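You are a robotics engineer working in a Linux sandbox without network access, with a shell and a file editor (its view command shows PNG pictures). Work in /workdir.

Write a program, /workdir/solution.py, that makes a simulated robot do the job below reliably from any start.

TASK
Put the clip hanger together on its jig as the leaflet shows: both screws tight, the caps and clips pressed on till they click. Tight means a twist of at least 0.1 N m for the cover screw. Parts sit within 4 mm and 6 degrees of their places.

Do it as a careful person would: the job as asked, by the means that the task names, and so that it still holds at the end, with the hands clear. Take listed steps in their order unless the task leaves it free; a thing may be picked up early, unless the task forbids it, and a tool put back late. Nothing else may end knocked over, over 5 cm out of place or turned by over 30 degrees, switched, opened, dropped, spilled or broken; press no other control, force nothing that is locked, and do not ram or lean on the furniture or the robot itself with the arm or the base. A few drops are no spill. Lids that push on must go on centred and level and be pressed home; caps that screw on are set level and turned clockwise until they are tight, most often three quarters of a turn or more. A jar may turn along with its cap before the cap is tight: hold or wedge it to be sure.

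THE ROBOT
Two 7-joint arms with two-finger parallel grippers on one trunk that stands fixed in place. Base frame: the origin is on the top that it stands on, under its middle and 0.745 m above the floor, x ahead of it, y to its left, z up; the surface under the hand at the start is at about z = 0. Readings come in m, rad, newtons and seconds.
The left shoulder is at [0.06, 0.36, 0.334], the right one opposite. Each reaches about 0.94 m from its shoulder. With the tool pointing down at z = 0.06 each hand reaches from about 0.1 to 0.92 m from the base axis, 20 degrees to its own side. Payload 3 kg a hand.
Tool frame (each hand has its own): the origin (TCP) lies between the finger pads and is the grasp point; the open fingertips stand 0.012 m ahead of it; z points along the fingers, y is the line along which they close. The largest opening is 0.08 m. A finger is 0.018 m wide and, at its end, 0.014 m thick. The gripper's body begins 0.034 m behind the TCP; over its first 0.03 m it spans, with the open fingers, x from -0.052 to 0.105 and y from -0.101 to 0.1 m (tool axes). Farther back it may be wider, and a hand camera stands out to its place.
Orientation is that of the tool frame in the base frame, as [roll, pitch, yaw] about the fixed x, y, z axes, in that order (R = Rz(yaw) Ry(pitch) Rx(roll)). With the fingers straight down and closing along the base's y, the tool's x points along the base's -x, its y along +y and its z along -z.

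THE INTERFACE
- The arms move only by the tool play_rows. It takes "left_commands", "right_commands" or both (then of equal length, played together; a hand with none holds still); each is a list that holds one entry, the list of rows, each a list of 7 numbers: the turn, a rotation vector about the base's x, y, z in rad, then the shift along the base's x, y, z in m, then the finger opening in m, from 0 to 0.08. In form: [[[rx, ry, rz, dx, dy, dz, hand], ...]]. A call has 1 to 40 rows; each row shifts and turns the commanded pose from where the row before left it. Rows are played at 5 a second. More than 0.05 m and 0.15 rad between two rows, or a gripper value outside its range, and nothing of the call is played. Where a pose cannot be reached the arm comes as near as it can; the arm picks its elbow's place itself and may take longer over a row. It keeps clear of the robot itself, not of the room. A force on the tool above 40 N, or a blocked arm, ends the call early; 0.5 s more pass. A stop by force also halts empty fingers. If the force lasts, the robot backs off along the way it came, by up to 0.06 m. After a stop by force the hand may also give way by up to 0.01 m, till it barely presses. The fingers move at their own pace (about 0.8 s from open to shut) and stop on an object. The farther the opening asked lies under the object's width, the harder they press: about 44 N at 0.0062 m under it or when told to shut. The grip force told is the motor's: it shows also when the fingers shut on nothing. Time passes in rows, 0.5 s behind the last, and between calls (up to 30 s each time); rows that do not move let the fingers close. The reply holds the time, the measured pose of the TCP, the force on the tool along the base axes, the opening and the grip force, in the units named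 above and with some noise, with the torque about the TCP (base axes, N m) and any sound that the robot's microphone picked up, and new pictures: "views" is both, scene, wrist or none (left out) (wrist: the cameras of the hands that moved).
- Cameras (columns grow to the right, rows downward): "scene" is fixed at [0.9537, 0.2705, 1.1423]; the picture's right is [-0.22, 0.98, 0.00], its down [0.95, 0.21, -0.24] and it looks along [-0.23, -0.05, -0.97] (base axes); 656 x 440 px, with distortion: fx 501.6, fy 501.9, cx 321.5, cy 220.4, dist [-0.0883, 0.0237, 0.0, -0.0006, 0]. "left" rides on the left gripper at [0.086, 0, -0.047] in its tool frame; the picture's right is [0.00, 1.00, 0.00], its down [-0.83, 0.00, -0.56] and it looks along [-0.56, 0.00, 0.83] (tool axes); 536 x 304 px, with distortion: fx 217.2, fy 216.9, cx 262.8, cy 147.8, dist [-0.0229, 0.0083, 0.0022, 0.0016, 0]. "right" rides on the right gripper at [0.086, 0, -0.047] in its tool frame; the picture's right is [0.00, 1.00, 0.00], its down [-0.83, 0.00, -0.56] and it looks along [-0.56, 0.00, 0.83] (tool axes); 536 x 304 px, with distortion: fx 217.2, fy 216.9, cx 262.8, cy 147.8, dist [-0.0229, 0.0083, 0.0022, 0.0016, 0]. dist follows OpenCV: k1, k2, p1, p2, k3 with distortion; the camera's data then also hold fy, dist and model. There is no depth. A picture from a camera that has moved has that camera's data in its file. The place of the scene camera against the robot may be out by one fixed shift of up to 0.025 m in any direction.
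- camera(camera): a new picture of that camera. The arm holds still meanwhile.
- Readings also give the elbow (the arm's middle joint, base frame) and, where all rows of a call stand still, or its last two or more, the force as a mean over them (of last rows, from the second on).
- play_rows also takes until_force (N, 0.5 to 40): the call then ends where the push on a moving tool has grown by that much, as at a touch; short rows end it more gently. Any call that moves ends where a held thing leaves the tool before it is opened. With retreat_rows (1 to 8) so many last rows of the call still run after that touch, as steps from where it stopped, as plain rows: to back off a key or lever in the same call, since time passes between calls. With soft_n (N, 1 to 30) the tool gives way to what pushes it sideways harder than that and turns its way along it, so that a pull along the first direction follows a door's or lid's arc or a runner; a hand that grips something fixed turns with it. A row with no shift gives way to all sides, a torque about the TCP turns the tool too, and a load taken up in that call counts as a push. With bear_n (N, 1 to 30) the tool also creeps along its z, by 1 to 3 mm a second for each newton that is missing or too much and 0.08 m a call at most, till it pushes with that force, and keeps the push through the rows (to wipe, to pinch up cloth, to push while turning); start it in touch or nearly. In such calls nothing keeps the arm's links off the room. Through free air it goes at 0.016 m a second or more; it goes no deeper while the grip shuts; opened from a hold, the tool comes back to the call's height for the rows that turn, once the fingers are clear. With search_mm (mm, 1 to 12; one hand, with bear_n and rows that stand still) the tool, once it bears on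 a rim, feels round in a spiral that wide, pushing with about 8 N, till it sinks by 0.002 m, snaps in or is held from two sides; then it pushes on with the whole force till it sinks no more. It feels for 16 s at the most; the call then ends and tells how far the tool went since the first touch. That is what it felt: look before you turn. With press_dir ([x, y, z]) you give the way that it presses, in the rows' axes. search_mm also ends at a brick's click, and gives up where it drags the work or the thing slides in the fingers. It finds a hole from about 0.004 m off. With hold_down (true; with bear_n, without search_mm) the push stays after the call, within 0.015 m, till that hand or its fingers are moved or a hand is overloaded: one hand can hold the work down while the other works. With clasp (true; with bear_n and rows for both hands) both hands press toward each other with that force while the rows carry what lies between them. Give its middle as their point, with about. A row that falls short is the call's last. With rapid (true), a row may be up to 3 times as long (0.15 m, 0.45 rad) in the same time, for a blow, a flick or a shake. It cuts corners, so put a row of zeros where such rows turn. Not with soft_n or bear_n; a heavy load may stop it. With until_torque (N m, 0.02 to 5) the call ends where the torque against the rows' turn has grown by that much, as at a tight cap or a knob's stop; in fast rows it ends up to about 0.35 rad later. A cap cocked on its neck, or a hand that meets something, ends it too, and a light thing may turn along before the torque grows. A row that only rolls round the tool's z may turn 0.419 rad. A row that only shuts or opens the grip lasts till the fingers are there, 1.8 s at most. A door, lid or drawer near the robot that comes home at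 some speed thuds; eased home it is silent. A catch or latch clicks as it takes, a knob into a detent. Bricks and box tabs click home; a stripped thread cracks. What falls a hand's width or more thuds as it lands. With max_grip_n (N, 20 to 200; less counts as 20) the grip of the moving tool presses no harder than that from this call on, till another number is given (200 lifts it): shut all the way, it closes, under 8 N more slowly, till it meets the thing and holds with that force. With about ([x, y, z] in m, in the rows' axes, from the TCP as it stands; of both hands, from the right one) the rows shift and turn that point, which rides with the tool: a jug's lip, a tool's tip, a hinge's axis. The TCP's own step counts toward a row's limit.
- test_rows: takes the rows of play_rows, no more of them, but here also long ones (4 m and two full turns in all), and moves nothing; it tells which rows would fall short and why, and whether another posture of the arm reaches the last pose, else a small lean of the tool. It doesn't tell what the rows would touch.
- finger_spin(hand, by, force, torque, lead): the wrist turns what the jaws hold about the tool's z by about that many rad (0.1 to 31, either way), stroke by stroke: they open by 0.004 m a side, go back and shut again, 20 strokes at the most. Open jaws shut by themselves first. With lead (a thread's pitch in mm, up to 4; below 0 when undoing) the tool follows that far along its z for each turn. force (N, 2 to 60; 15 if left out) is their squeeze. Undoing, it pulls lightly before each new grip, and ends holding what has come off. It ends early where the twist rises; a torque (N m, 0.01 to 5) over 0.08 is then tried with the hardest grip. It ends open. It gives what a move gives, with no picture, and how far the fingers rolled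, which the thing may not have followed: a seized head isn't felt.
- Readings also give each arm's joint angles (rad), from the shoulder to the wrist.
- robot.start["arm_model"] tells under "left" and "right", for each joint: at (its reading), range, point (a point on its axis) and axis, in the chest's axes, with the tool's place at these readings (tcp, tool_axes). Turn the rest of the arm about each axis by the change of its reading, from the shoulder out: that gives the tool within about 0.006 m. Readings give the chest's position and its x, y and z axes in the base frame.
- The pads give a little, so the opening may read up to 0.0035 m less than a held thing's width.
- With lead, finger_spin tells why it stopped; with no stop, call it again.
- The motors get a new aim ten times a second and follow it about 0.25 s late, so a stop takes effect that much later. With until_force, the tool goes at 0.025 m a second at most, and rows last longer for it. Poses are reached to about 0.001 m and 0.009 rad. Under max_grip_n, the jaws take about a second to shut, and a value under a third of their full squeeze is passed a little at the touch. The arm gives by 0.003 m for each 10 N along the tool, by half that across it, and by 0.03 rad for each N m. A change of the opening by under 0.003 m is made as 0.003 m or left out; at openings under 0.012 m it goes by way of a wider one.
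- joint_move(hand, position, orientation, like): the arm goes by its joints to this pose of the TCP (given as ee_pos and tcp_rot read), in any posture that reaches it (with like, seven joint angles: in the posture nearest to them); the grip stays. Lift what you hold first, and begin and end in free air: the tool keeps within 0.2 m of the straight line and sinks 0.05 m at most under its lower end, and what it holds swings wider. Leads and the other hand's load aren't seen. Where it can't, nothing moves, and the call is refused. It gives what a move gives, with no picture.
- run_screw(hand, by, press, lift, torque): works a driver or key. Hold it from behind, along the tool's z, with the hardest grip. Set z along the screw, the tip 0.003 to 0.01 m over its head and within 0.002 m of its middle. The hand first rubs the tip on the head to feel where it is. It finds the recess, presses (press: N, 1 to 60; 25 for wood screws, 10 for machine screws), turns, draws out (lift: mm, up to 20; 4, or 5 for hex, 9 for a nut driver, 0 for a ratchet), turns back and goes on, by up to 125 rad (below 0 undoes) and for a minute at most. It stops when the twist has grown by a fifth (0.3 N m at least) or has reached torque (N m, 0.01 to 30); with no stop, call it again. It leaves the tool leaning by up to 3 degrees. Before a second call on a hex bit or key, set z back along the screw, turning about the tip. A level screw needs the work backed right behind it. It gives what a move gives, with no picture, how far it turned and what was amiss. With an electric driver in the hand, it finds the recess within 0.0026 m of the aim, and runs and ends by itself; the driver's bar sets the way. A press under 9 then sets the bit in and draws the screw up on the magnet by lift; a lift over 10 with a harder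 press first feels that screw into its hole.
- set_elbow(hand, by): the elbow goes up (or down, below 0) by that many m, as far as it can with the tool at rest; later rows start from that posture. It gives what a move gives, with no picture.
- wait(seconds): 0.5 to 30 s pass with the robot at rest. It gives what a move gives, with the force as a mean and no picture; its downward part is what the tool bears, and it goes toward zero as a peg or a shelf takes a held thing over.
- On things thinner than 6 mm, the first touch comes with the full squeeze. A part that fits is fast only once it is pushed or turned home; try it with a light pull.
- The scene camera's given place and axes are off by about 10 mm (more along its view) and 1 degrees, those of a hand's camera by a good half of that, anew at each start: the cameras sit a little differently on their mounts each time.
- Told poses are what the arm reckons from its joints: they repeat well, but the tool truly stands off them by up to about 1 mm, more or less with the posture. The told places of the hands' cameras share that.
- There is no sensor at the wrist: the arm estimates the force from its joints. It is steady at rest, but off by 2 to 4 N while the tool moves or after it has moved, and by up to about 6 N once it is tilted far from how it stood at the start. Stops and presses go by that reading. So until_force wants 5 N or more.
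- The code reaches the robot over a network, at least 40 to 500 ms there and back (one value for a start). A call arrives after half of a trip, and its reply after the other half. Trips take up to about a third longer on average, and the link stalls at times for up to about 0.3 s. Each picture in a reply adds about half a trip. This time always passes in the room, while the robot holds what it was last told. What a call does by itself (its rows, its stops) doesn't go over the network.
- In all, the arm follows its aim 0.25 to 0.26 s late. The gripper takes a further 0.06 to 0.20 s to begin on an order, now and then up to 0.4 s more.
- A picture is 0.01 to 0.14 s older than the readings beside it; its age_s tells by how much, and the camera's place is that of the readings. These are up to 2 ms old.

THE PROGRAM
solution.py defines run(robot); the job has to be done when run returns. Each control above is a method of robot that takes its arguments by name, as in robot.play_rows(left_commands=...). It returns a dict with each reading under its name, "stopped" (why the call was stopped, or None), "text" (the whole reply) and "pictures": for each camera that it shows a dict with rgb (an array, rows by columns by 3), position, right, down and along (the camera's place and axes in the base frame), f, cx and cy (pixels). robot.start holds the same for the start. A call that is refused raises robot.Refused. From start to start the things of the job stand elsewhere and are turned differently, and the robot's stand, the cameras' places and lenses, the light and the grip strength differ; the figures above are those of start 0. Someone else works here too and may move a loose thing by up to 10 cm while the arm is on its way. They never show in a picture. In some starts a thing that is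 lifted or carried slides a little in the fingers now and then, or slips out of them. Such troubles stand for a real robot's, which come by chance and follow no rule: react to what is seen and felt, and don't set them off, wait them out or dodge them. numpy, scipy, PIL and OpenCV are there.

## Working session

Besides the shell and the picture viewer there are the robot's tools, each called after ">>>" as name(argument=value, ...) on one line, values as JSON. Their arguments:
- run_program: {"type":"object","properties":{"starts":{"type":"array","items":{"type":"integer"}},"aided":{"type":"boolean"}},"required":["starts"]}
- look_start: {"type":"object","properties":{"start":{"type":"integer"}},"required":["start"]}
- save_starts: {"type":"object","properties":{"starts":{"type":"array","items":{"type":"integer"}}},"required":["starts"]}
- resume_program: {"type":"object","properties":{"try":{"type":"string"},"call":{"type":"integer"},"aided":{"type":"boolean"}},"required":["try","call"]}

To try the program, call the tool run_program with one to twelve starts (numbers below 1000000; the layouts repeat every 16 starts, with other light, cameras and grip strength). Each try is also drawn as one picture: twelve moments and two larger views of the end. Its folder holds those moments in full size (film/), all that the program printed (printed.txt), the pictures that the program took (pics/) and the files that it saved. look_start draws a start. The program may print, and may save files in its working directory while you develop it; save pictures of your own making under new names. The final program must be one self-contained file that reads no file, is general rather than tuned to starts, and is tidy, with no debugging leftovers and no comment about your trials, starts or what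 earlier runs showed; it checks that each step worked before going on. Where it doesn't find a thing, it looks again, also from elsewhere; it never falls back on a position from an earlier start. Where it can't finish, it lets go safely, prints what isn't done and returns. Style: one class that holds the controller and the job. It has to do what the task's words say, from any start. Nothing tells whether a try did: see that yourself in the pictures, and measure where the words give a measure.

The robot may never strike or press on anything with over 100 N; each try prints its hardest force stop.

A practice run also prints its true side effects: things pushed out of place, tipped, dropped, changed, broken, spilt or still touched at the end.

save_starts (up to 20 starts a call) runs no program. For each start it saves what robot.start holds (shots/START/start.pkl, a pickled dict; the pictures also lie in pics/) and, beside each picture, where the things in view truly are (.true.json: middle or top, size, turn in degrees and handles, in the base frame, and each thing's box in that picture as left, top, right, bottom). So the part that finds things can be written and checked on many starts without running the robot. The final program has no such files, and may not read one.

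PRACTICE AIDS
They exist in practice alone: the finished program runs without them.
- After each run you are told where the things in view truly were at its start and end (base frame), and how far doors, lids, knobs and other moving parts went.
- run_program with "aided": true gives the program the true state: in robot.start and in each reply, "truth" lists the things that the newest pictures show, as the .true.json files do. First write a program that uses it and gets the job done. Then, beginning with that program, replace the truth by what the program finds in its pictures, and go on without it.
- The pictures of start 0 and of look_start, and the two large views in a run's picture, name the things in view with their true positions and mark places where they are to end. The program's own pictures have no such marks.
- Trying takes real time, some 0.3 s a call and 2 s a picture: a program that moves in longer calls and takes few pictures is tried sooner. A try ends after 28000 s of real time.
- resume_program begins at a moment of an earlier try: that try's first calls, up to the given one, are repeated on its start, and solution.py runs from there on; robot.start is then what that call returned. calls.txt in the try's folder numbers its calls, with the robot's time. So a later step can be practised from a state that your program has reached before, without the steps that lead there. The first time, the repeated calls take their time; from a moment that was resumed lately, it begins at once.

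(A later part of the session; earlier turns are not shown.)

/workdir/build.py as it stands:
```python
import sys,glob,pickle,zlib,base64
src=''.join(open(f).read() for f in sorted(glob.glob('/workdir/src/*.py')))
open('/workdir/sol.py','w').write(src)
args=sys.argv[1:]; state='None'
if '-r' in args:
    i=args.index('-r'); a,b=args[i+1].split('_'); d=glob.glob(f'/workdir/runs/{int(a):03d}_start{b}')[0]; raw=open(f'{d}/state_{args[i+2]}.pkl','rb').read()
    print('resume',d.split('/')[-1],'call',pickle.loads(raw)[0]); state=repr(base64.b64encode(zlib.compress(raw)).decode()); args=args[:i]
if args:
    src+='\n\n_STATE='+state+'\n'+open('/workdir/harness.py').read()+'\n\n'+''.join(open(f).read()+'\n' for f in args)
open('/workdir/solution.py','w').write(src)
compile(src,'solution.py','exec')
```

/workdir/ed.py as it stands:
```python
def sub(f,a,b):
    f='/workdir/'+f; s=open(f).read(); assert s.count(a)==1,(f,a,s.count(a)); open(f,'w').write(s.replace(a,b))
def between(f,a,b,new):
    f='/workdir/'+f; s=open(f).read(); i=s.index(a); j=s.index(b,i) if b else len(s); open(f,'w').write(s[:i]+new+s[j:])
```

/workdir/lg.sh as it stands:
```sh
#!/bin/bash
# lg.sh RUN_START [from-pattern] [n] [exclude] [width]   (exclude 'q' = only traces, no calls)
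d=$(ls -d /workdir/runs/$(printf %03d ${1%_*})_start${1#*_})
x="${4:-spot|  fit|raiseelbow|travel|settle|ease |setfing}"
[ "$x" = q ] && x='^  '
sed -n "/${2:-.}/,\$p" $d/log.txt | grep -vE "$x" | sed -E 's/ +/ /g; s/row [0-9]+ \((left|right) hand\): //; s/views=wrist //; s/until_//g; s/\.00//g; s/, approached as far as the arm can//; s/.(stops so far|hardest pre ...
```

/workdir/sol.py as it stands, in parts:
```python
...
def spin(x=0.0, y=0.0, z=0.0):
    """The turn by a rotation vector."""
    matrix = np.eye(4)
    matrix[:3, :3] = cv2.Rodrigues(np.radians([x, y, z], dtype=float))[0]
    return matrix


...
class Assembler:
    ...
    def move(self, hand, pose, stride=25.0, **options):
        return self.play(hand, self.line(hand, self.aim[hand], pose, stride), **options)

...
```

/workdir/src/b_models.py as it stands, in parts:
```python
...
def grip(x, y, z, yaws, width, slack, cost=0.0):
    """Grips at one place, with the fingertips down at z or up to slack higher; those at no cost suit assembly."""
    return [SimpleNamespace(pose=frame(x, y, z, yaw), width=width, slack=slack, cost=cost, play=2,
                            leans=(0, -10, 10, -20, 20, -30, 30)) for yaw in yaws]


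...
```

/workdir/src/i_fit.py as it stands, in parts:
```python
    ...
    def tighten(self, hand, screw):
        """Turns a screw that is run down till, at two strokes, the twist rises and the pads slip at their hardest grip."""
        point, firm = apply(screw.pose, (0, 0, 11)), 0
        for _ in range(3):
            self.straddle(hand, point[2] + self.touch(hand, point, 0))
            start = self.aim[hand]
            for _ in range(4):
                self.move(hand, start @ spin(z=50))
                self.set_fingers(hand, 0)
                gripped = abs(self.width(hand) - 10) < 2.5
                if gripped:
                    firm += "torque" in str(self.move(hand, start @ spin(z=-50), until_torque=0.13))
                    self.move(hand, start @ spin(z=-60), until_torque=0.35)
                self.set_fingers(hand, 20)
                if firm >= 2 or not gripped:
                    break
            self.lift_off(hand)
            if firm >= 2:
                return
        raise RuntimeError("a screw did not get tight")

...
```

```bash
cd /workdir && cat > e1.py <<'E'
from ed import *
sub('src/i_fit.py','''                    firm += "torque" in str(self.move(hand, start @ spin(z=-50), until_torque=0.13))
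''','''                    firm += "torque" in str(self.move(hand, start @ spin(z=15), until_torque=0.13))
''')
sub('src/i_fit.py','"""Turns a screw that is run down till, at two strokes, the twist rises and the pads slip at their hardest grip."""','"""Turns a screw that is run down, with the hardest grip, till it has twice resisted from the start of a stroke."""')
E
python3 e1.py; python3 build.py x_dev.py
```

```text
(no output)
```

>>> run_program(starts=[226,227,228,229,230,231,232,234,235,236,237,238], aided=true)

```text
start 226: the program ran to its end; ended at 1724 s after 772 calls; force stops 0; side effects: none; picture: runs/036_start226/film.png
truly, at the start (base frame, m): pinned yoke middle [0.74, -0.165, 0.02], turned -180.0 degrees; brass hook middle [0.784, -0.252, 0.017], turned 97.0 degrees; left hanger arm middle [0.736, -0.052, 0.017], turned -18.0 degrees; right hanger arm middle [0.711, 0.421, 0.017], turned -7.0 degrees; yoke cover middle [0.585, -0.165, 0.021], turned -180.0 degrees; cranked trouser bar middle [0.601, 0.532, 0.008], turned 177.0 degrees; cover screw middle [0.44, -0.131, 0.004], turned -8.0 degrees; cover screw middle [0.821, -0.154, 0.004], turned 8.0 degrees; domed cap middle [0.516, -0.005, 0.008], turned -47.0 degrees; trouser clip middle [0.761, 0.613, 0.007], turned 175.0 degrees; domed cap middle [0.702, 0.602, 0.008], turned -30.0 degrees; trouser clip middle [0.697, 0.68, 0.007], turned 177.0 degrees; stubby screwdriver middle [0.563, 0.639, 0.052], turned -93.0 degrees; fittings board middle [0.668, -0.205, 0.009], turned 90.0 degrees; screwdriver stand middle [0.563, 0.641, 0.019], turned 91.0 degrees; leaflet middle [0.326, 0.165, 0.133], turned 94.0 degrees
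truly, at the end (base frame, m): pinned yoke middle [0.665, 0.17, 0.024], turned 90.0 degrees; brass hook middle [0.62, 0.17, 0.023], turned 90.0 degrees; left hanger arm middle [0.693, 0.073, 0.033], turned 90.0 degrees; right hanger arm middle [0.693, 0.266, 0.033], turned 90.0 degrees; yoke cover middle [0.665, 0.17, 0.033], turned 90.0 degrees; cranked trouser bar middle [0.736, 0.169, 0.038], turned 90.0 degrees; cover screw middle [0.665, 0.194, 0.031], turned 147.0 degrees; cover screw middle [0.665, 0.146, 0.032], turned -130.0 degrees; domed cap middle [0.725, 0.336, 0.05], turned 161.0 degrees; trouser clip middle [0.762, 0.254, 0.039], turned 90.0 degrees; domed cap middle [0.724, 0.004, 0.05], turned -94.0 degrees; trouser clip middle [0.762, 0.084, 0.039], turned 90.0 degrees; stubby screwdriver middle [0.563, 0.639, 0.052], turned -93.0 degrees; screwdriver stand middle [0.563, 0.641, 0.019], turned 91.0 degrees
The clip hanger is put together.
['clip2 770/1717'] 772 calls 2062s real

start 227: the program ran to its end; ended at 2191 s after 837 calls; force stops 0; side effects: none; picture: runs/036_start227/film.png
truly, at the start (base frame, m): pinned yoke middle [0.712, -0.198, 0.02], turned 167.0 degrees; brass hook middle [0.576, -0.331, 0.009], turned 143.0 degrees; left hanger arm middle [0.676, -0.074, 0.017], turned 157.0 degrees; right hanger arm middle [0.83, 0.252, 0.017], turned -73.0 degrees; yoke cover middle [0.561, -0.164, 0.021], turned 167.0 degrees; cranked trouser bar middle [0.8, 0.561, 0.008], turned 95.0 degrees; cover screw middle [0.827, -0.008, 0.004], turned -30.0 degrees; cover screw middle [0.771, -0.353, 0.004], turned 156.0 degrees; domed cap middle [0.828, -0.087, 0.008], turned -28.0 degrees; trouser clip middle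 [0.565, 0.453, 0.007], turned -178.0 degrees; domed cap middle [0.524, 0.508, 0.008], turned -52.0 degrees; trouser clip middle [0.59, 0.6, 0.007], turned 4.0 degrees; fittings board middle [0.633, -0.221, 0.009], turned 77.0 degrees; stubby screwdriver middle [0.417, 0.589, 0.052], turned -104.0 degrees; leaflet middle [0.368, 0.149, 0.133], turned 106.0 degrees; screwdriver stand middle [0.418, 0.591, 0.019], turned 79.0 degrees
truly, at the end (base frame, m): pinned yoke middle [0.665, 0.177, 0.027], turned 89.0 degrees; brass hook middle [0.62, 0.181, 0.027], turned 84.0 degrees; left hanger arm middle [0.692, 0.08, 0.034], turned 89.0 degrees; right hanger arm middle [0.696, 0.272, 0.036], turned 88.0 degrees; yoke cover middle [0.664, 0.177, 0.036], turned 89.0 degrees; cranked trouser bar middle [0.739, 0.175, 0.039], turned 89.0 degrees; cover screw middle [0.665, 0.201, 0.035], turned 69.0 degrees; cover screw middle [0.664, 0.153, 0.034], turned 72.0 degrees; domed cap middle [0.828, -0.087, 0.008], turned -28.0 degrees; trouser clip middle [0.565, 0.453, 0.007], turned -178.0 degrees; domed cap middle [0.73, 0.341, 0.054], turned -77.0 degrees; trouser clip middle [0.59, 0.6, 0.007], turned 4.0 degrees; stubby screwdriver middle [0.417, 0.589, 0.052], turned -104.0 degrees; screwdriver stand middle [0.418, 0.591, 0.019], turned 79.0 degrees
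Stopped: the cap could not be fitted. Not done: right cap, left cap, right clip, left clip.
['bar 568/1692'] 837 calls 2637s real

start 228: the program ran to its end; ended at 1884 s after 747 calls; force stops 0; side effects: none; picture: runs/036_start228/film.png
truly, at the start (base frame, m): pinned yoke middle [0.788, -0.081, 0.012], turned 18.0 degrees; brass hook middle [0.603, -0.342, 0.005], turned -151.0 degrees; left hanger arm middle [0.824, 0.091, 0.017], turned -94.0 degrees; right hanger arm middle [0.723, 0.436, 0.017], turned 14.0 degrees; yoke cover middle [0.585, -0.165, 0.021], turned -180.0 degrees; cranked trouser bar middle [0.65, 0.52, 0.008], turned 180.0 degrees; cover screw middle [0.582, -0.06, 0.004], turned -54.0 degrees; cover screw middle [0.684, -0.159, 0.012], turned -58.0 degrees; domed cap middle [0.687, -0.065, 0.008], turned -89.0 degrees; trouser clip middle [0.359, 0.377, 0.007], turned -28.0 degrees; domed cap middle [0.596, 0.418, 0.008], turned 148.0 degrees; trouser clip middle [0.719, 0.703, 0.007], turned 59.0 degrees; fittings board middle [0.667, -0.205, 0.009], turned 90.0 degrees; stubby screwdriver middle [0.667, 0.601, 0.052], turned -65.0 degrees; screwdriver stand middle [0.667, 0.603, 0.019], turned 119.0 degrees; leaflet middle [0.308, 0.056, 0.133], turned 88.0 degrees
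truly, at the end (base frame, m): pinned yoke middle [0.665, 0.17, 0.024], turned 90.0 degrees; brass hook middle [0.621, 0.17, 0.023], turned 91.0 degrees; left hanger arm middle [0.693, 0.074, 0.033], turned 90.0 degrees; right hanger arm middle [0.693, 0.267, 0.033], turned 90.0 degrees; yoke cover middle [0.665, 0.171, 0.033], turned -90.0 degrees; cranked trouser bar middle [0.65, 0.52, 0.008], turned 180.0 degrees; cover screw middle [0.598, 0.201, 0.016], turned 19.0 degrees; cover screw middle [0.685, -0.159, 0.012], turned -18.0 degrees; domed cap middle [0.687, -0.065, 0.008], turned -89.0 degrees; trouser clip middle [0.359, 0.377, 0.007], turned -28.0 degrees; domed cap middle [0.596, 0.418, 0.008], turned 148.0 degrees; trouser clip middle [0.719, 0.703, 0.007], turned 59.0 degrees; stubby screwdriver middle [0.667, 0.601, 0.052], turned -65.0 degrees; screwdriver stand middle [0.667, 0.603, 0.019], turned 119.0 degrees
Stopped: the screw could not be taken. Not done: right screw, left screw, tightening of the screws, bar, right cap, left cap, right clip, left clip.
['cover 307/733'] 747 calls 1962s real

start 229: the program ran to its end; ended at 2880 s after 1127 calls; force stops 0; side effects: none; picture: runs/036_start229/film.png
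truly, at the start (base frame, m): pinned yoke middle [0.703, -0.14, 0.02], turned -178.0 degrees; brass hook middle [0.744, -0.346, 0.005], turned 142.0 degrees; left hanger arm middle [0.797, 0.039, 0.017], turned 70.0 degrees; right hanger arm middle [0.735, 0.406, 0.017], turned 14.0 degrees; yoke cover middle [0.548, -0.145, 0.021], turned -178.0 degrees; cranked trouser bar middle [0.65, 0.52, 0.008], turned 180.0 degrees; cover screw middle [0.835, -0.176, 0.004], turned -62.0 degrees; cover screw middle [0.744, -0.258, 0.004], turned -106.0 degrees; domed cap middle [0.414, -0.038, 0.008], turned -111.0 degrees; trouser clip middle [0.748, 0.63, 0.007], turned -72.0 degrees; domed cap middle [0.467, 0.296, 0.008], turned -38.0 degrees; trouser clip middle [0.59, 0.629, 0.007], turned -63.0 degrees; fittings board middle [0.632, -0.183, 0.009], turned 92.0 degrees; leaflet middle [0.31, 0.223, 0.133], turned 90.0 degrees; stubby screwdriver middle [0.451, 0.591, 0.052], turned -85.0 degrees; screwdriver stand middle [0.452, 0.593, 0.019], turned 98.0 degrees
truly, at the end (base frame, m): pinned yoke middle [0.665, 0.17, 0.024], turned 90.0 degrees; brass hook middle [0.62, 0.17, 0.023], turned 89.0 degrees; left hanger arm middle [0.693, 0.074, 0.033], turned 90.0 degrees; right hanger arm middle [0.694, 0.266, 0.033], turned 90.0 degrees; yoke cover middle [0.665, 0.171, 0.033], turned 89.0 degrees; cranked trouser bar middle [0.65, 0.52, 0.008], turned 180.0 degrees; cover screw middle [0.835, -0.176, 0.004], turned -62.0 degrees; cover screw middle [0.744, -0.258, 0.004], turned -106.0 degrees; domed cap middle [0.414, -0.038, 0.008], turned -111.0 degrees; trouser clip middle [0.748, 0.63, 0.007], turned -72.0 degrees; domed cap middle [0.467, 0.296, 0.008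], turned -38.0 degrees; trouser clip middle [0.59, 0.629, 0.007], turned -63.0 degrees; stubby screwdriver middle [0.451, 0.591, 0.052], turned -85.0 degrees; screwdriver stand middle [0.452, 0.593, 0.019], turned 98.0 degrees
Stopped: call limit. Not done: cover, right screw, left screw, tightening of the screws, bar, right cap, left cap, right clip, left clip.
['leftarm 240/561'] 1127 calls 2641s real

start 230: the program ran to its end; ended at 674 s after 296 calls; force stops 0; side effects: none; picture: runs/036_start230/film.png
truly, at the start (base frame, m): pinned yoke middle [0.67, -0.174, 0.02], turned 177.0 degrees; brass hook middle [0.415, -0.261, 0.01], turned 121.0 degrees; left hanger arm middle [0.73, -0.077, 0.017], turned 177.0 degrees; right hanger arm middle [0.697, 0.425, 0.017], turned 18.0 degrees; yoke cover middle [0.516, -0.165, 0.021], turned 177.0 degrees; cranked trouser bar middle [0.559, 0.531, 0.008], turned -179.0 degrees; cover screw middle [0.672, -0.365, 0.004], turned -49.0 degrees; cover screw middle [0.747, -0.219, 0.008], turned 15.0 degrees; domed cap middle [0.519, 0.094, 0.008], turned -150.0 degrees; trouser clip middle [0.698, 0.673, 0.007], turned -139.0 degrees; domed cap middle [0.555, 0.403, 0.008], turned 79.0 degrees; trouser clip middle [0.706, 0.592, 0.007], turned 80.0 degrees; fittings board middle [0.596, -0.21, 0.009], turned 87.0 degrees; stubby screwdriver middle [0.498, 0.632, 0.052], turned -96.0 degrees; leaflet middle [0.389, 0.185, 0.133], turned 90.0 degrees; screwdriver stand middle [0.498, 0.634, 0.019], turned 88.0 degrees
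truly, at the end (base frame, m): pinned yoke middle [0.665, 0.17, 0.024], turned -90.0 degrees; brass hook middle [0.514, -0.089, 0.005], turned 90.0 degrees; left hanger arm middle [0.73, -0.077, 0.017], turned 177.0 degrees; right hanger arm middle [0.697, 0.425, 0.017], turned 18.0 degrees; yoke cover middle [0.516, -0.165, 0.021], turned 176.0 degrees; cranked trouser bar middle [0.559, 0.531, 0.008], turned -179.0 degrees; cover screw middle [0.672, -0.365, 0.004], turned -49.0 degrees; cover screw middle [0.747, -0.219, 0.008], turned 15.0 degrees; domed cap middle [0.519, 0.094, 0.008], turned -150.0 degrees; trouser clip middle [0.698, 0.673, 0.007], turned -139.0 degrees; domed cap middle [0.555, 0.403, 0.008], turned 79.0 degrees; trouser clip middle [0.706, 0.592, 0.007], turned 80.0 degrees; stubby screwdriver middle [0.498, 0.632, 0.052], turned -96.0 degrees; screwdriver stand middle [0.498, 0.634, 0.019], turned 88.0 degrees; fittings board middle [0.596, -0.21, 0.009], turned 86.0 degrees
Stopped: the hook could not be taken. Not done: hook, right arm, left arm, cover, right screw, left screw, tightening of the screws, bar, right cap, left cap, right clip, left clip.
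['yoke 143/364'] 296 calls 834s real

start 231: the program ran to its end; ended at 1594 s after 661 calls; force stops 0; side effects: none; picture: runs/036_start231/film.png
truly, at the start (base frame, m): pinned yoke middle [0.707, -0.36, 0.012], turned -149.0 degrees; brass hook middle [0.438, -0.097, 0.005], turned -159.0 degrees; left hanger arm middle [0.676, -0.073, 0.017], turned 158.0 degrees; right hanger arm middle [0.72, 0.417, 0.017], turned 27.0 degrees; yoke cover middle [0.574, -0.145, 0.021], turned 177.0 degrees; cranked trouser bar middle [0.655, 0.53, 0.008], turned -179.0 degrees; cover screw middle [0.839, -0.152, 0.004], turned 103.0 degrees; cover screw middle [0.843, 0.003, 0.004], turned -34.0 degrees; domed cap middle [0.526, 0.014, 0.008], turned 72.0 degrees; trouser clip middle [0.731, 0.628, 0.007], turned 31.0 degrees; domed cap middle [0.826, 0.202, 0.008], turned -17.0 degrees; trouser clip middle [0.567, 0.424, 0.007], turned -46.0 degrees; fittings board middle [0.654, -0.189, 0.009], turned 87.0 degrees; leaflet middle [0.307, 0.201, 0.133], turned 92.0 degrees; stubby screwdriver middle [0.618, 0.616, 0.052], turned -129.0 degrees; screwdriver stand middle [0.62, 0.618, 0.019], turned 54.0 degrees
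truly, at the end (base frame, m): brass hook middle [0.62, 0.171, 0.023], turned 90.0 degrees; left hanger arm middle [0.694, 0.074, 0.033], turned 90.0 degrees; right hanger arm middle [0.694, 0.267, 0.033], turned 89.0 degrees; yoke cover middle [0.665, 0.171, 0.033], turned -90.0 degrees; cranked trouser bar middle [0.634, 0.471, 0.008], turned 180.0 degrees; domed cap middle [0.526, 0.014, 0.008], turned 72.0 degrees; trouser clip middle [0.731, 0.628, 0.007], turned 31.0 degrees; domed cap middle [0.826, 0.202, 0.008], turned -17.0 degrees; trouser clip middle [0.567, 0.424, 0.007], turned -46.0 degrees; stubby screwdriver middle [0.618, 0.616, 0.052], turned -130.0 degrees; screwdriver stand middle [0.62, 0.618, 0.019], turned 54.0 degrees
Stopped: the bar could not be taken. Not done: bar, right cap, left cap, right clip, left clip.
['tight 490/1253'] 661 calls 1931s real

start 232: the program ran to its end; ended at 2235 s after 917 calls; force stops 0; side effects: none; picture: runs/036_start232/film.png
truly, at the start (base frame, m): pinned yoke middle [0.797, -0.156, 0.02], turned -101.0 degrees; brass hook middle [0.482, -0.006, 0.005], turned -177.0 degrees; left hanger arm middle [0.802, 0.041, 0.017], turned 62.0 degrees; right hanger arm middle [0.701, 0.416, 0.017], turned 27.0 degrees; yoke cover middle [0.585, -0.165, 0.021], turned -180.0 degrees; cranked trouser bar middle [0.65, 0.52, 0.008], turned 180.0 degrees; cover screw middle [0.734, -0.303, 0.004], turned 90.0 degrees; cover screw middle [0.555, -0.077, 0.004], turned 15.0 degrees; domed cap middle [0.627, -0.328, 0.008], turned 13.0 degrees; trouser clip middle [0.683, 0.6, 0.007], turned 132.0 degrees; domed cap middle [0.437, 0.387, 0.008], turned -28.0 degrees; trouser clip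 middle [0.559, 0.69, 0.007], turned 47.0 degrees; stubby screwdriver middle [0.478, 0.603, 0.052], turned -91.0 degrees; screwdriver stand middle [0.479, 0.605, 0.019], turned 92.0 degrees; fittings board middle [0.668, -0.205, 0.009], turned 90.0 degrees; leaflet middle [0.298, 0.218, 0.133], turned 87.0 degrees
truly, at the end (base frame, m): brass hook middle [0.62, 0.17, 0.023], turned 90.0 degrees; left hanger arm middle [0.694, 0.073, 0.033], turned 91.0 degrees; right hanger arm middle [0.693, 0.266, 0.033], turned 90.0 degrees; yoke cover middle [0.665, 0.169, 0.033], turned 90.0 degrees; cranked trouser bar middle [0.65, 0.52, 0.008], turned 180.0 degrees; domed cap middle [0.627, -0.328, 0.008], turned 13.0 degrees; trouser clip middle [0.683, 0.6, 0.007], turned 132.0 degrees; domed cap middle [0.437, 0.387, 0.008], turned -28.0 degrees; trouser clip middle [0.559, 0.69, 0.007], turned 47.0 degrees; stubby screwdriver middle [0.478, 0.603, 0.052], turned -91.0 degrees; screwdriver stand middle [0.479, 0.605, 0.019], turned 92.0 degrees
Stopped: the screw could not be taken. Not done: left screw, tightening of the screws, bar, right cap, left cap, right clip, left clip.
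['screw1 392/951'] 917 calls 2203s real

start 234: the program ran to its end; ended at 1755 s after 653 calls; force stops 0; side effects: none; picture: runs/036_start234/film.png
truly, at the start (base frame, m): pinned yoke middle [0.658, -0.159, 0.02], turned 176.0 degrees; brass hook middle [0.524, -0.315, 0.005], turned 103.0 degrees; left hanger arm middle [0.808, 0.026, 0.017], turned 69.0 degrees; right hanger arm middle [0.683, 0.427, 0.017], turned 178.0 degrees; yoke cover middle [0.503, -0.149, 0.021], turned 176.0 degrees; cranked trouser bar middle [0.645, 0.518, 0.008], turned -179.0 degrees; cover screw middle [0.797, -0.215, 0.004], turned 6.0 degrees; cover screw middle [0.523, -0.213, 0.012], turned -106.0 degrees; domed cap middle [0.496, 0.203, 0.008], turned 111.0 degrees; trouser clip middle [0.777, 0.592, 0.007], turned -82.0 degrees; domed cap middle [0.562, 0.415, 0.008], turned 52.0 degrees; trouser clip middle [0.495, 0.299, 0.007], turned -174.0 degrees; fittings board middle [0.583, -0.194, 0.009], turned 86.0 degrees; leaflet middle [0.304, 0.168, 0.133], turned 90.0 degrees; stubby screwdriver middle [0.524, 0.632, 0.052], turned -62.0 degrees; screwdriver stand middle [0.523, 0.634, 0.019], turned 121.0 degrees
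truly, at the end (base frame, m): pinned yoke middle [0.665, 0.17, 0.024], turned -90.0 degrees; brass hook middle [0.62, 0.17, 0.023], turned 90.0 degrees; left hanger arm middle [0.693, 0.073, 0.033], turned 90.0 degrees; right hanger arm middle [0.693, 0.266, 0.033], turned 90.0 degrees; yoke cover middle [0.664, 0.17, 0.033], turned -90.0 degrees; cranked trouser bar middle [0.736, 0.17, 0.038], turned 90.0 degrees; cover screw middle [0.665, 0.146, 0.031], turned 28.0 degrees; cover screw middle [0.665, 0.194, 0.032], turned 44.0 degrees; domed cap middle [0.724, 0.335, 0.05], turned 77.0 degrees; trouser clip middle [0.762, 0.085, 0.039], turned 90.0 degrees; domed cap middle [0.725, 0.004, 0.05], turned 24.0 degrees; trouser clip middle [0.762, 0.255, 0.039], turned 90.0 degrees; stubby screwdriver middle [0.524, 0.632, 0.052], turned -63.0 degrees; screwdriver stand middle [0.523, 0.634, 0.019], turned 121.0 degrees
The clip hanger is put together.
['clip2 651/1746'] 653 calls 2119s real

start 235: the program ran to its end; ended at 1688 s after 734 calls; force stops 0; side effects: none; picture: runs/036_start235/film.png
truly, at the start (base frame, m): pinned yoke middle [0.76, -0.114, 0.019], turned 10.0 degrees; brass hook middle [0.734, -0.346, 0.005], turned 129.0 degrees; left hanger arm middle [0.848, 0.026, 0.017], turned -117.0 degrees; right hanger arm middle [0.745, 0.401, 0.017], turned 15.0 degrees; yoke cover middle [0.612, -0.15, 0.021], turned -179.0 degrees; cranked trouser bar middle [0.65, 0.544, 0.008], turned 179.0 degrees; cover screw middle [0.449, -0.086, 0.004], turned 36.0 degrees; domed cap middle [0.465, -0.046, 0.008], turned 2.0 degrees; trouser clip middle [0.816, 0.269, 0.007], turned 14.0 degrees; domed cap middle [0.468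, 0.265, 0.008], turned -175.0 degrees; trouser clip middle [0.794, 0.6, 0.007], turned 83.0 degrees; fittings board middle [0.695, -0.189, 0.009], turned 91.0 degrees; leaflet middle [0.302, 0.179, 0.133], turned 95.0 degrees; stubby screwdriver middle [0.64, 0.639, 0.052], turned -97.0 degrees
truly, at the end (base frame, m): pinned yoke middle [0.665, 0.17, 0.024], turned 90.0 degrees; brass hook middle [0.62, 0.169, 0.023], turned 91.0 degrees; left hanger arm middle [0.693, 0.073, 0.033], turned 90.0 degrees; right hanger arm middle [0.694, 0.266, 0.033], turned 90.0 degrees; yoke cover middle [0.665, 0.169, 0.033], turned 89.0 degrees; cranked trouser bar middle [0.737, 0.169, 0.038], turned 90.0 degrees; cover screw middle [0.665, 0.145, 0.032], turned 65.0 degrees; cover screw middle [0.665, 0.193, 0.031], turned 142.0 degrees; domed cap middle [0.724, 0.003, 0.05], turned -87.0 degrees; trouser clip middle [0.763, 0.253, 0.039], turned 90.0 degrees; domed cap middle [0.726, 0.335, 0.05], turned 32.0 degrees; trouser clip middle [0.762, 0.083, 0.039], turned 90.0 degrees; stubby screwdriver middle [0.64, 0.639, 0.052], turned -97.0 degrees; screwdriver stand middle [0.64, 0.641, 0.019], turned 87.0 degrees
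The clip hanger is put together.
['clip2 732/1680'] 734 calls 2062s real

start 236: the program ran to its end; ended at 2011 s after 747 calls; force stops 0; side effects: none; picture: runs/036_start236/film.png
truly, at the start (base frame, m): pinned yoke middle [0.74, -0.165, 0.02], turned 180.0 degrees; brass hook middle [0.603, -0.331, 0.005], turned -121.0 degrees; left hanger arm middle [0.682, -0.075, 0.017], turned 161.0 degrees; right hanger arm middle [0.618, 0.432, 0.017], turned 179.0 degrees; yoke cover middle [0.585, -0.165, 0.021], turned -180.0 degrees; cranked trouser bar middle [0.635, 0.535, 0.008], turned 179.0 degrees; cover screw middle [0.817, -0.092, 0.004], turned 2.0 degrees; cover screw middle [0.641, -0.203, 0.012], turned -4.0 degrees; domed cap middle [0.471, 0.225, 0.008], turned -8.0 degrees; trouser clip middle [0.807, 0.67, 0.007], turned 56.0 degrees; domed cap middle [0.489, 0.367, 0.008], turned -178.0 degrees; trouser clip middle [0.82, 0.304, 0.007], turned 126.0 degrees; fittings board middle [0.667, -0.205, 0.009], turned 90.0 degrees; stubby screwdriver middle [0.627, 0.619, 0.052], turned -116.0 degrees; screwdriver stand middle [0.629, 0.621, 0.019], turned 68.0 degrees; leaflet middle [0.319, 0.205, 0.133], turned 87.0 degrees
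truly, at the end (base frame, m): pinned yoke middle [0.665, 0.17, 0.024], turned 90.0 degrees; brass hook middle [0.621, 0.17, 0.023], turned 90.0 degrees; left hanger arm middle [0.693, 0.073, 0.033], turned 90.0 degrees; right hanger arm middle [0.694, 0.266, 0.033], turned 90.0 degrees; yoke cover middle [0.665, 0.17, 0.032], turned 90.0 degrees; cranked trouser bar middle [0.737, 0.169, 0.038], turned 90.0 degrees; cover screw middle [0.665, 0.146, 0.031], turned 79.0 degrees; cover screw middle [0.665, 0.194, 0.031], turned 32.0 degrees; domed cap middle [0.724, 0.004, 0.05], turned -161.0 degrees; trouser clip middle [0.762, 0.084, 0.039], turned 90.0 degrees; domed cap middle [0.726, 0.335, 0.05], turned 3.0 degrees; trouser clip middle [0.763, 0.254, 0.039], turned 90.0 degrees; stubby screwdriver middle [0.627, 0.619, 0.052], turned -116.0 degrees; screwdriver stand middle [0.629, 0.621, 0.019], turned 68.0 degrees
The clip hanger is put together.
['clip2 746/2004'] 747 calls 2328s real

start 237: the program ran to its end; ended at 1741 s after 653 calls; force stops 0; side effects: none; picture: runs/036_start237/film.png
truly, at the start (base frame, m): pinned yoke middle [0.834, -0.1, 0.012], turned -81.0 degrees; brass hook middle [0.679, -0.353, 0.005], turned 138.0 degrees; left hanger arm middle [0.628, -0.084, 0.017], turned 139.0 degrees; right hanger arm middle [0.818, 0.314, 0.017], turned 91.0 degrees; yoke cover middle [0.585, -0.165, 0.021], turned 180.0 degrees; cranked trouser bar middle [0.531, 0.521, 0.008], turned 176.0 degrees; cover screw middle [0.858, -0.227, 0.004], turned 48.0 degrees; cover screw middle [0.823, 0.146, 0.004], turned 113.0 degrees; domed cap middle [0.467, 0.07, 0.008], turned -127.0 degrees; trouser clip middle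 [0.764, 0.575, 0.007], turned 49.0 degrees; domed cap middle [0.451, 0.162, 0.008], turned -21.0 degrees; trouser clip middle [0.672, 0.672, 0.007], turned 24.0 degrees; fittings board middle [0.667, -0.205, 0.009], turned 90.0 degrees; leaflet middle [0.305, 0.226, 0.133], turned 93.0 degrees; stubby screwdriver middle [0.566, 0.637, 0.052], turned -89.0 degrees; screwdriver stand middle [0.566, 0.639, 0.019], turned 95.0 degrees
truly, at the end (base frame, m): pinned yoke middle [0.665, 0.17, 0.024], turned 90.0 degrees; brass hook middle [0.62, 0.169, 0.023], turned 91.0 degrees; left hanger arm middle [0.693, 0.074, 0.033], turned 90.0 degrees; right hanger arm middle [0.693, 0.267, 0.033], turned 90.0 degrees; yoke cover middle [0.664, 0.17, 0.032], turned 90.0 degrees; cranked trouser bar middle [0.736, 0.171, 0.038], turned 90.0 degrees; cover screw middle [0.665, 0.146, 0.031], turned 45.0 degrees; cover screw middle [0.665, 0.194, 0.031], turned 139.0 degrees; domed cap middle [0.724, 0.336, 0.05], turned 55.0 degrees; trouser clip middle [0.762, 0.086, 0.039], turned 90.0 degrees; domed cap middle [0.724, 0.004, 0.05], turned -171.0 degrees; trouser clip middle [0.762, 0.256, 0.039], turned 89.0 degrees; stubby screwdriver middle [0.566, 0.637, 0.052], turned -89.0 degrees; screwdriver stand middle [0.566, 0.639, 0.019], turned 95.0 degrees
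The clip hanger is put together.
['clip2 652/1734'] 653 calls 2126s real

start 238: the program ran to its end; ended at 1433 s after 647 calls; force stops 0; side effects: none; picture: runs/036_start238/film.png
truly, at the start (base frame, m): pinned yoke middle [0.488, -0.075, 0.012], turned -53.0 degrees; brass hook middle [0.543, -0.318, 0.011], turned 77.0 degrees; left hanger arm middle [0.681, -0.075, 0.017], turned 158.0 degrees; right hanger arm middle [0.749, 0.389, 0.017], turned 7.0 degrees; yoke cover middle [0.517, -0.21, 0.021], turned -174.0 degrees; cranked trouser bar middle [0.624, 0.517, 0.008], turned 178.0 degrees; cover screw middle [0.843, -0.164, 0.004], turned -53.0 degrees; cover screw middle [0.803, 0.089, 0.004], turned -24.0 degrees; domed cap middle [0.485, 0.134, 0.008], turned -78.0 degrees; trouser clip middle [0.508, 0.407, 0.007], turned -151.0 degrees; domed cap middle [0.746, 0.576, 0.008], turned -50.0 degrees; trouser clip middle [0.625, 0.649, 0.007], turned 55.0 degrees; fittings board middle [0.604, -0.24, 0.009], turned 96.0 degrees; leaflet middle [0.311, 0.253, 0.133], turned 84.0 degrees; stubby screwdriver middle [0.435, 0.601, 0.052], turned -104.0 degrees; screwdriver stand middle [0.436, 0.603, 0.019], turned 80.0 degrees
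truly, at the end (base frame, m): pinned yoke middle [0.665, 0.17, 0.024], turned -90.0 degrees; brass hook middle [0.62, 0.171, 0.023], turned 90.0 degrees; left hanger arm middle [0.693, 0.074, 0.033], turned 90.0 degrees; right hanger arm middle [0.693, 0.267, 0.033], turned 90.0 degrees; yoke cover middle [0.665, 0.17, 0.032], turned 90.0 degrees; cranked trouser bar middle [0.737, 0.17, 0.038], turned 90.0 degrees; cover screw middle [0.665, 0.146, 0.031], turned 41.0 degrees; cover screw middle [0.665, 0.194, 0.031], turned 46.0 degrees; domed cap middle [0.724, 0.336, 0.05], turned -110.0 degrees; trouser clip middle [0.762, 0.255, 0.039], turned 90.0 degrees; domed cap middle [0.725, 0.004, 0.05], turned -79.0 degrees; trouser clip middle [0.762, 0.085, 0.039], turned 90.0 degrees; stubby screwdriver middle [0.435, 0.601, 0.052], turned -104.0 degrees; screwdriver stand middle [0.436, 0.603, 0.019], turned 80.0 degrees; fittings board middle [0.603, -0.242, 0.009], turned 96.0 degrees
The clip hanger is put together.
['clip2 645/1425'] 647 calls 1881s real
```

```bash
cd /workdir; W=700 python3 an.py 36
```

```text
226 772 |yoke@98 f |hook@136 f |right@172 nopick@180 f |lefta@224 f |cover@277 |s1@299 nopick@309 f f |s2@413 f f |tight@511 |bar@559 |cap11@592 v5 ~-0 snap23. |cap22@637 snap29. |clip11@669 snap13. |clip22@708 f v2 snap24.
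227 837 |yoke@95 f |hook@136 f |right@173 v18 ~-1 |lefta@198 SLIP@210 noinsert@212 |cover@246 f LEANT@273 |s1@290 SLIP@306 f f LEANT@340 BLOCKED@340 LEANT@341 BLOCKED@341 nopick@343 LEANT@353 BLOCKED@353 nopick@355 |s2@414 f v3 ~-1 |tight@504 |bar@547 |cap11@568 v6 ~0 snap27. nocheck@603 nosnap_on@603 v3 ~-1 nosnap_on@667 nocheck@707 nosnap_on@707 nosnap_on@766 v3 ~-1 nosnap_on@836
228 747 |yoke@94 f |hook@131 f SLIP@158 noinsert@160 |right@181 |lefta@207 f v14 ~1 |cover@247 SLIP@257 noinsert@259 f |s1@307 f norun_down@382 unseen@387 survey again unseen@471 survey again unseen@515 survey again unseen@595 survey again unseen@675 again unseen@683 again unseen@691 again unseen@699 again unseen@709 again unseen@724 again unseen@732 again unseen@740 again
229 1127 |yoke@104 f |hook@140 f |right@175 v18 ~1 |lefta@202 f v19 ~1 |cover@240 SLIP@251 noinsert@253 unseen@257 survey again survey survey survey survey survey survey survey
230 296 |yoke@96 f |hook@143 f f f f f f f f f f f f
231 661 |yoke@96 f |hook@133 f |right@185 |lefta@208 |cover@240 |s1@267 f |s2@363 f |tight@448 |bar@490 nopick@500 nopick@515 nopick@530 f f f f f f f f f
232 917 |yoke@101 f |hook@137 f SLIP@171 noinsert@173 SLIP@187 noinsert@189 |right@214 |lefta@237 f |cover@280 |s1@304 f |s2@392 f norun_down@453 unseen@458 survey again unseen@505 survey again unseen@547 survey again unseen@587 survey again unseen@627 survey again unseen@669 survey again unseen@709 survey again unseen@750 again unseen@758 survey again unseen@798 survey again unseen@841 survey again unseen@882 survey again
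234 653 |yoke@95 f |hook@140 f |right@175 f |lefta@208 f |cover@245 v2 |s1@271 f |s2@355 f |tight@437 |bar@485 |cap11@518 v5 ~-0 snap22. |cap22@551 v5 ~-0 snap20. |clip11@582 v2 snap3. ~-0 |clip22@614 v2 snap13.
235 734 |yoke@95 f SLIP@124 v10 ~6 ~6 noinsert@133 f |hook@174 f |right@209 |lefta@233 f |cover@280 |s1@302 f |s2@384 f |tight@473 |bar@525 f v-2 |cap11@579 v5 ~-0 snap20. |cap22@619 snap27. |clip11@659 snap16. |clip22@692 snap29.
236 747 |yoke@94 f |hook@131 f |right@183 v19 ~0 |lefta@205 |cover@236 |s1@260 f |s2@346 f v4 ~-2 |tight@433 |bar@485 nopick@495 f |cap11@546 v4 ~-0 snap24. |cap22@588 snap20. |clip11@627 nopick@640 f snap14. |clip22@696 f snap23.
237 653 |yoke@95 f |hook@133 f |right@166 f |lefta@201 |cover@233 |s1@259 f |s2@340 f |tight@424 |bar@472 |cap11@495 v4 ~-0 snap25. |cap22@535 LEANT@546 snap17. |clip11@573 snap22. |clip22@617 snap18.
238 647 |yoke@104 SLIP@120 noinsert@122 SLIP@135 noinsert@137 |hook@159 f |right@194 |lefta@219 |cover@249 |s1@272 f |s2@347 f v-2 |tight@437 |bar@479 |cap11@512 snap25. |cap22@546 snap15. |clip11@571 snap19. |clip22@614 snap14.
```

```bash
cd /workdir && ./lg.sh 36_230 "STEP hook" 34 "spot|  fit|raiseelbow|travel|settle|ease|seek|inspect |letgo|setfing" 200; echo; ./lg.sh 36_231 "STEP bar" 40 "spot|  fit|raiseelbow|travel|settle|ease|seek|inspect |letgo" 200
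```

```text
STEP hook
measure hook(452.7 -237.5 8.0 y120.5 t0.0) (454.5 -237.2 0.0 y122.0 t0.0) [v42] -> [1 (454.0 -237.5 9.2 y121.7 t8.6)] err [1.4 0.7 0.8] yaw 0.7 tilt 9
measure hook(452.7 -237.5 8.0 y120.5 t0.0) (452.7 -237.5 8.0 y120.5 t0.0) [v42] -> [1 (454.0 -237.5 9.2 y121.8 t8.5)] err [1.4 0.7 0.8] yaw 0.8 tilt 9
 #151 387s pick r (436.6 -246.0 68.4 y32.0 t8.4) w30.5 F [-1. -1. 0.] q0.0/628 
measure hook(454.0 -237.5 9.2 y121.7 t8.6) (454.0 -237.5 9.2 y121.7 t8.6) [v43] -> [1 (453.4 -238.0 9.5 y121.7 t9.1)] err [0.7 0.2 0.9] yaw 0.7 tilt 9
measure hook(454.0 -237.5 9.2 y121.7 t8.6) (453.4 -238.0 9.5 y121.7 t9.1) [v42 v43] -> [0.90 (453.9 -237.9 9.3 y121.5 t9.7)] err [1.1 0.5 0.6] yaw 0.5 tilt 9
 #152 388s pick r (436.0 -245.7 53.6 y31.5 t9.6) w30.5 F [-0. 0. 1.] q-0.2/618 
 #153 390s pick r f=8 (437.8 -246.1 22.5 y31.6 t9.8) w30.5 F [ 0. -1. -0.] q-0.4/593 
pick right hook(453.9 -237.9 9.3 y121.5 t9.7) {pose=(0.0 16.0 15.0 y-90.0 t0.0) opening=30 cost=0.57} [v42] -> True 
 #157 399s putdown r f=6 (542.4 -88.8 15.5 y0.0 t0.2) w15.4 F [-2. -0. 1.] q0.2/545 TOUCH 
put_down right (558.3 -88.9 0.0 y90.0 t0.0) -> None 
ferry right [(664.5 171.3 16.0 y90.0 t0.0)] -> None 
measure hook(558.5 -88.8 -0.0 y90.0 t0.3) (558.8 -89.7 0.0 y88.5 t0.0) [v44] -> [0.99 (558.4 -88.6 1.3 y89.5 t3.2)] err [0.6 0.8 0.9] yaw -0.5 tilt 3
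measure hook(558.5 -88.8 -0.0 y90.0 t0.3) (558.5 -88.8 -0.0 y90.0 t0.3) [v44] -> [0.99 (558.5 -88.6 1.2 y89.5 t3.1)] err [0.6 0.8 0.9] yaw -0.5 tilt 3
 #166 424s pick l (537.0 -87.7 62.1 y-0.7 t7.2) w30.2 F [ 1. 1. -2.] q0.1/513 
measure hook(558.4 -88.6 1.3 y89.5 t3.2) (558.4 -88.6 1.3 y89.5 t3.2) [v45] -> [1 (558.6 -88.3 1.3 y89.7 t3.0)] err [0.7 1. 1. ] yaw -0.3 tilt 3
measure hook(558.4 -88.6 1.3 y89.5 t3.2) (558.6 -88.3 1.3 y89.7 t3.0) [v44 v45] -> [0.98 (558.5 -88.4 1.3 y89.6 t3.0)] err [0.7 0.9 1.1] yaw -0.4 tilt 3
 #167 425s pick l (537.0 -88.0 47.2 y-0.7 t7.2) w30.2 F [ 1. 1. -0.] q0.1/505 
 #168 427s pick l f=8 (538.5 -88.0 16.7 y-0.3 t6.9) w30.2 F [ 2. 0. -1.] q0.1/486 
pick left hook(558.5 -88.4 1.3 y89.6 t3.0) {pose=(-0.0 18.8 16.4 y-90.0 t10.0) opening=30 cost=1.57} [v44] -> True 
 #171 433s putdown l f=6 (539.2 -88.6 16.8 y0.3 t9.7) w15.1 F [0. 1. 0.] q0.1/481 TOUCH 
put_down left (558.3 -88.9 0.0 y90.0 t0.0) -> None 
ferry left [(664.5 171.3 16.0 y90.0 t0.0)] -> None 
measure hook(558.5 -88.5 0.5 y90.3 t0.3) (558.8 -88.4 0.0 y90.0 t0.0) [v46] -> [0.98 (558.2 -88.1 1.2 y90.2 t3.4)] err [1.4 0.9 0.8] yaw 0.2 tilt 3
measure hook(558.5 -88.5 0.5 y90.3 t0.3) (558.5 -88.5 0.5 y90.3 t0.3) [v46] -> [0.98 (558.2 -88.1 1.2 y90.2 t3.4)] err [1.4 0.9 0.8] yaw 0.2 tilt 3
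 #178 447s pick l (538.5 -87.5 61.9 y0.1 t7.2) w30.2 F [-1. 2. -1.] q0.1/513 
measure hook(558.2 -88.1 1.2 y90.2 t3.4) (558.2 -88.1 1.2 y90.2 t3.4) [v47] -> [0.99 (558.0 -88.2 1.4 y90.2 t3.0)] err [1.2 0.7 1.2] yaw 0.2 tilt 3
measure hook(558.2 -88.1 1.2 y90.2 t3.4) (558.0 -88.2 1.4 y90.2 t3.0) [v46 v47] -> [0.96 (558.1 -88.3 1.3 y90.1 t3.5)] err [1.3 0.8 0.9] yaw 0.1 tilt 3
 #179 448s pick l (538.9 -87.7 46.8 y0.1 t7.2) w30.2 F [ 1. 1. -1.] q0.1/504 
 #180 451s pick l f=8 (538.6 -87.5 16.5 y0.1 t7.2) w30.2 F [-1. 0. -1.] q0.1/486 
pick left hook(558.1 -88.3 1.3 y90.1 t3.5) {pose=(-0.0 18.8 16.4 y-90.0 t10.0) opening=30 cost=1.57} [v46] -> True 
 #183 456s putdown l f=6 (540.4 -88.7 16.6 y0.2 t10.1) w15.4 F [-0. -0. -2.] q0.1/479 TOUCH 
put_down left (558.3 -88.9 0.0 y90.0 t0.0) -> None 
ferry left [(664.5 171.3 16.0 y90.0 t0.0)] -> None 

STEP bar
measure bar(654.2 518.8 0.0 y-178.9 t0.0) (654.1 518.7 0.0 y-178.9 t0.0) [v81] -> [0.67 (654.4 518.4 -0.0 y-179.2 t0.0)] err [-0.8 0.9 -0.5] yaw -0.2 tilt 0
measure bar(654.2 518.8 0.0 y-178.9 t0.0) (654.2 518.8 0.0 y-178.9 t0.0) [v81] -> [0.67 (654.4 518.3 -0.0 y-179.2 t0.0)] err [-0.8 0.8 -0.5] yaw -0.2 tilt 0
 #500 1276s pick l (704.4 546.6 59.2 y-179.4 t0.2) w27.7 F [-1. -1. 0.] q0.2/507 
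measure bar(654.4 518.3 -0.0 y-179.2 t0.0) (654.4 518.3 -0.0 y-179.2 t0.0) [v82] -> [0.58 (667.6 518.8 -0.0 y-179.4 t0.0)] err [12.4 1.3 -0.5] yaw -0.4 tilt 0
pick left bar(654.4 518.3 -0.0 y-179.2 t0.0) {pose=(-50.0 -28.0 14.0 y0.0 t0.0) opening=28 cost=1.47} [v81] -> False 
measure bar(654.4 518.3 -0.0 y-179.2 t0.0) (656.1 520.2 0.0 y180.0 t0.0) [v83] -> [0.68 (654.4 518.2 -0.0 y-179.1 t0.0)] err [-0.8 0.7 -0.5] yaw -0.1 tilt 0
measure bar(654.4 518.3 -0.0 y-179.2 t0.0) (654.4 518.3 -0.0 y-179.2 t0.0) [v83] -> [0.68 (654.4 518.3 -0.0 y-179.1 t0.0)] err [-0.8 0.8 -0.5] yaw -0.1 tilt 0
 #515 1307s pick l (702.4 546.2 59.1 y-179.5 t0.2) w28.5 F [ 1. -1. 1.] q0.3/506 
measure bar(654.4 518.2 -0.0 y-179.1 t0.0) (654.4 518.2 -0.0 y-179.1 t0.0) [v84] -> [0.63 (684.3 518.8 -0.0 y-179.5 t0.0)] err [29.2 1.3 -0.5] yaw -0.5 tilt 0
pick left bar(654.4 518.2 -0.0 y-179.1 t0.0) {pose=(-50.0 -28.0 14.0 y0.0 t0.0) opening=28 cost=2.97} [v83] -> False 
measure bar(654.4 518.2 -0.0 y-179.1 t0.0) (656.0 520.1 0.0 y180.0 t0.0) [v85] -> [0.68 (654.4 518.4 -0.0 y-179.2 t0.0)] err [-0.8 0.9 -0.5] yaw -0.2 tilt 0
measure bar(654.4 518.2 -0.0 y-179.1 t0.0) (654.4 518.2 -0.0 y-179.1 t0.0) [v85] -> [0.69 (654.4 518.4 -0.0 y-179.2 t0.0)] err [-0.8 0.9 -0.5] yaw -0.2 tilt 0
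 #530 1338s pick l (703.8 547.7 58.7 y-178.9 t0.3) w28.1 F [-0. -1. 1.] q0.3/505 
measure bar(654.4 518.4 -0.0 y-179.2 t0.0) (654.4 518.4 -0.0 y-179.2 t0.0) [v86] -> [0.56 (668.7 518.8 -0.0 y-179.4 t0.0)] err [13.6 1.3 -0.5] yaw -0.4 tilt 0
pick left bar(654.4 518.4 -0.0 y-179.2 t0.0) {pose=(-50.0 -28.0 14.0 y0.0 t0.0) opening=28 cost=4.47} [v85] -> False 
measure bar(654.4 518.4 -0.0 y-179.2 t0.0) (654.3 518.2 0.0 y-178.9 t0.0) [v87] -> [0.68 (654.5 518.3 -0.0 y-179.3 t0.0)] err [-0.6 0.8 -0.5] yaw -0.3 tilt 0
measure bar(654.4 518.4 -0.0 y-179.2 t0.0) (654.4 518.4 -0.0 y-179.2 t0.0) [v87] -> [0.69 (654.6 518.3 -0.0 y-179.3 t0.0)] err [-0.5 0.8 -0.5] yaw -0.3 tilt 0
 #540 1360s pick l (705.4 547.3 59.0 y0.1 t0.1) w28.1 F [-2. -0. 0.] q-0.0/509 
measure bar(654.6 518.3 -0.0 y-179.3 t0.0) (654.6 518.3 -0.0 y-179.3 t0.0) [v88] -> [0.74 (656.1 519.0 0.0 y-179.5 t0.0)] err [ 1. 1.5 -0.5] yaw -0.5 tilt 0
measure bar(654.6 518.3 -0.0 y-179.3 t0.0) (656.1 519.0 0.0 y-179.5 t0.0) [v87 v88] -> [0.64 (655.0 518.9 -0.0 y-179.4 t0.0)] err [-0.1 1.4 -0.5] yaw -0.4 tilt 0
 #541 1362s pick l (705.7 547.7 44.6 y-0.0 t0.1) w28.1 F [-0. 0. 1.] q-0.0/501 
 #542 1364s pick l f=8 (705.7 547.8 13.3 y0.1 t0.1) w28.1 F [-0. -0. 1.] q-0.0/482 
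 #543 1365s setfingers l (705.7 547.8 13.1 y0.1 t0.1) w13.3 F [-0. -0. 2.] q-0.0/482 
pick left bar(655.0 518.9 -0.0 y-179.4 t0.0) {pose=(-50.0 -28.0 14.0 y180.0 t0.0) opening=28 cost=1.97} [v87] -> True 
 #545 1370s putdown l f=6 (686.6 487.6 13.4 y-0.4 t0.2) w13.3 F [ 0. -1. 2.] q-0.0/504 TOUCH 
 #547 1372s setfingers l (686.6 487.3 14.1 y-0.4 t0.2) w21.1 F [ 0. -1. 2.] q-0.0/504 
put_down left (634.9 459.0 0.0 y-179.9 t0.0) -> None 
ferry left [(726.3 171.7 30.0 y89.9 t0.0)] -> None 
measure bar(635.5 459.6 0.6 y179.6 t0.2) (635.4 461.5 0.0 y180.0 t0.0) [v89] -> [0.65 (634.9 460.1 -0.0 y-179.9 t0.0)] err [-1.1 1.6 -0.5] yaw 0.1 tilt 0
measure bar(635.5 459.6 0.6 y179.6 t0.2) (635.5 459.6 0.6 y179.6 t0.2) [v89] -> [0.65 (635.0 460.1 -0.0 y-179.9 t0.0)] err [-1.1 1.6 -0.5] yaw 0.1 tilt 0
 #554 1388s pick l (685.1 488.7 59.6 y-0.0 t0.1) w28.1 F [-1. -1. 2.] q-0.0/531 
measure bar(634.9 460.1 -0.0 y-179.9 t0.0) (634.9 460.1 -0.0 y-179.9 t0.0) [v90] -> [0.77 (636.7 460.5 0.0 y179.7 t0.0)] err [ 0.7 2. -0.5] yaw -0.3 tilt 0
measure bar(634.9 460.1 -0.0 y-179.9 t0.0) (636.7 460.5 0.0 y179.7 t0.0) [v89 v90] -> [0.66 (636.0 460.2 -0.0 y179.9 t0.0)] err [-0. 1.7 -0.5] yaw -0.1 tilt 0
 #555 1389s pick l (685.9 489.3 44.2 y0.1 t0.2) w28.1 F [-2. -1. 1.] q-0.0/521 
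 #556 1391s pick l f=8 (686.0 488.8 14.4 y0.0 t0.1) w28.1 F [-1. -1. 2.] q-0.0/504 
 #557 1393s setfingers l (686.0 488.7 14.4 y0.1 t0.1) w13.3 F [-1. -1. 2.] q-0.0/504 
pick left bar(636.0 460.2 -0.0 y179.9 t0.0) {pose=(-50.0 -28.0 14.0 y180.0 t0.0) opening=28 cost=1.97} [v89] -> True 
 #559 1397s putdown l f=6 (685.5 487.5 14.2 y0.0 t0.1) w13.3 F [-2. -1. 1.] q-0.0/505 TOUCH 
 #561 1399s setfingers l (685.5 487.5 14.2 y0.0 t0.1) w21.1 F [-2. -1. 1.] q-0.0/505 
```

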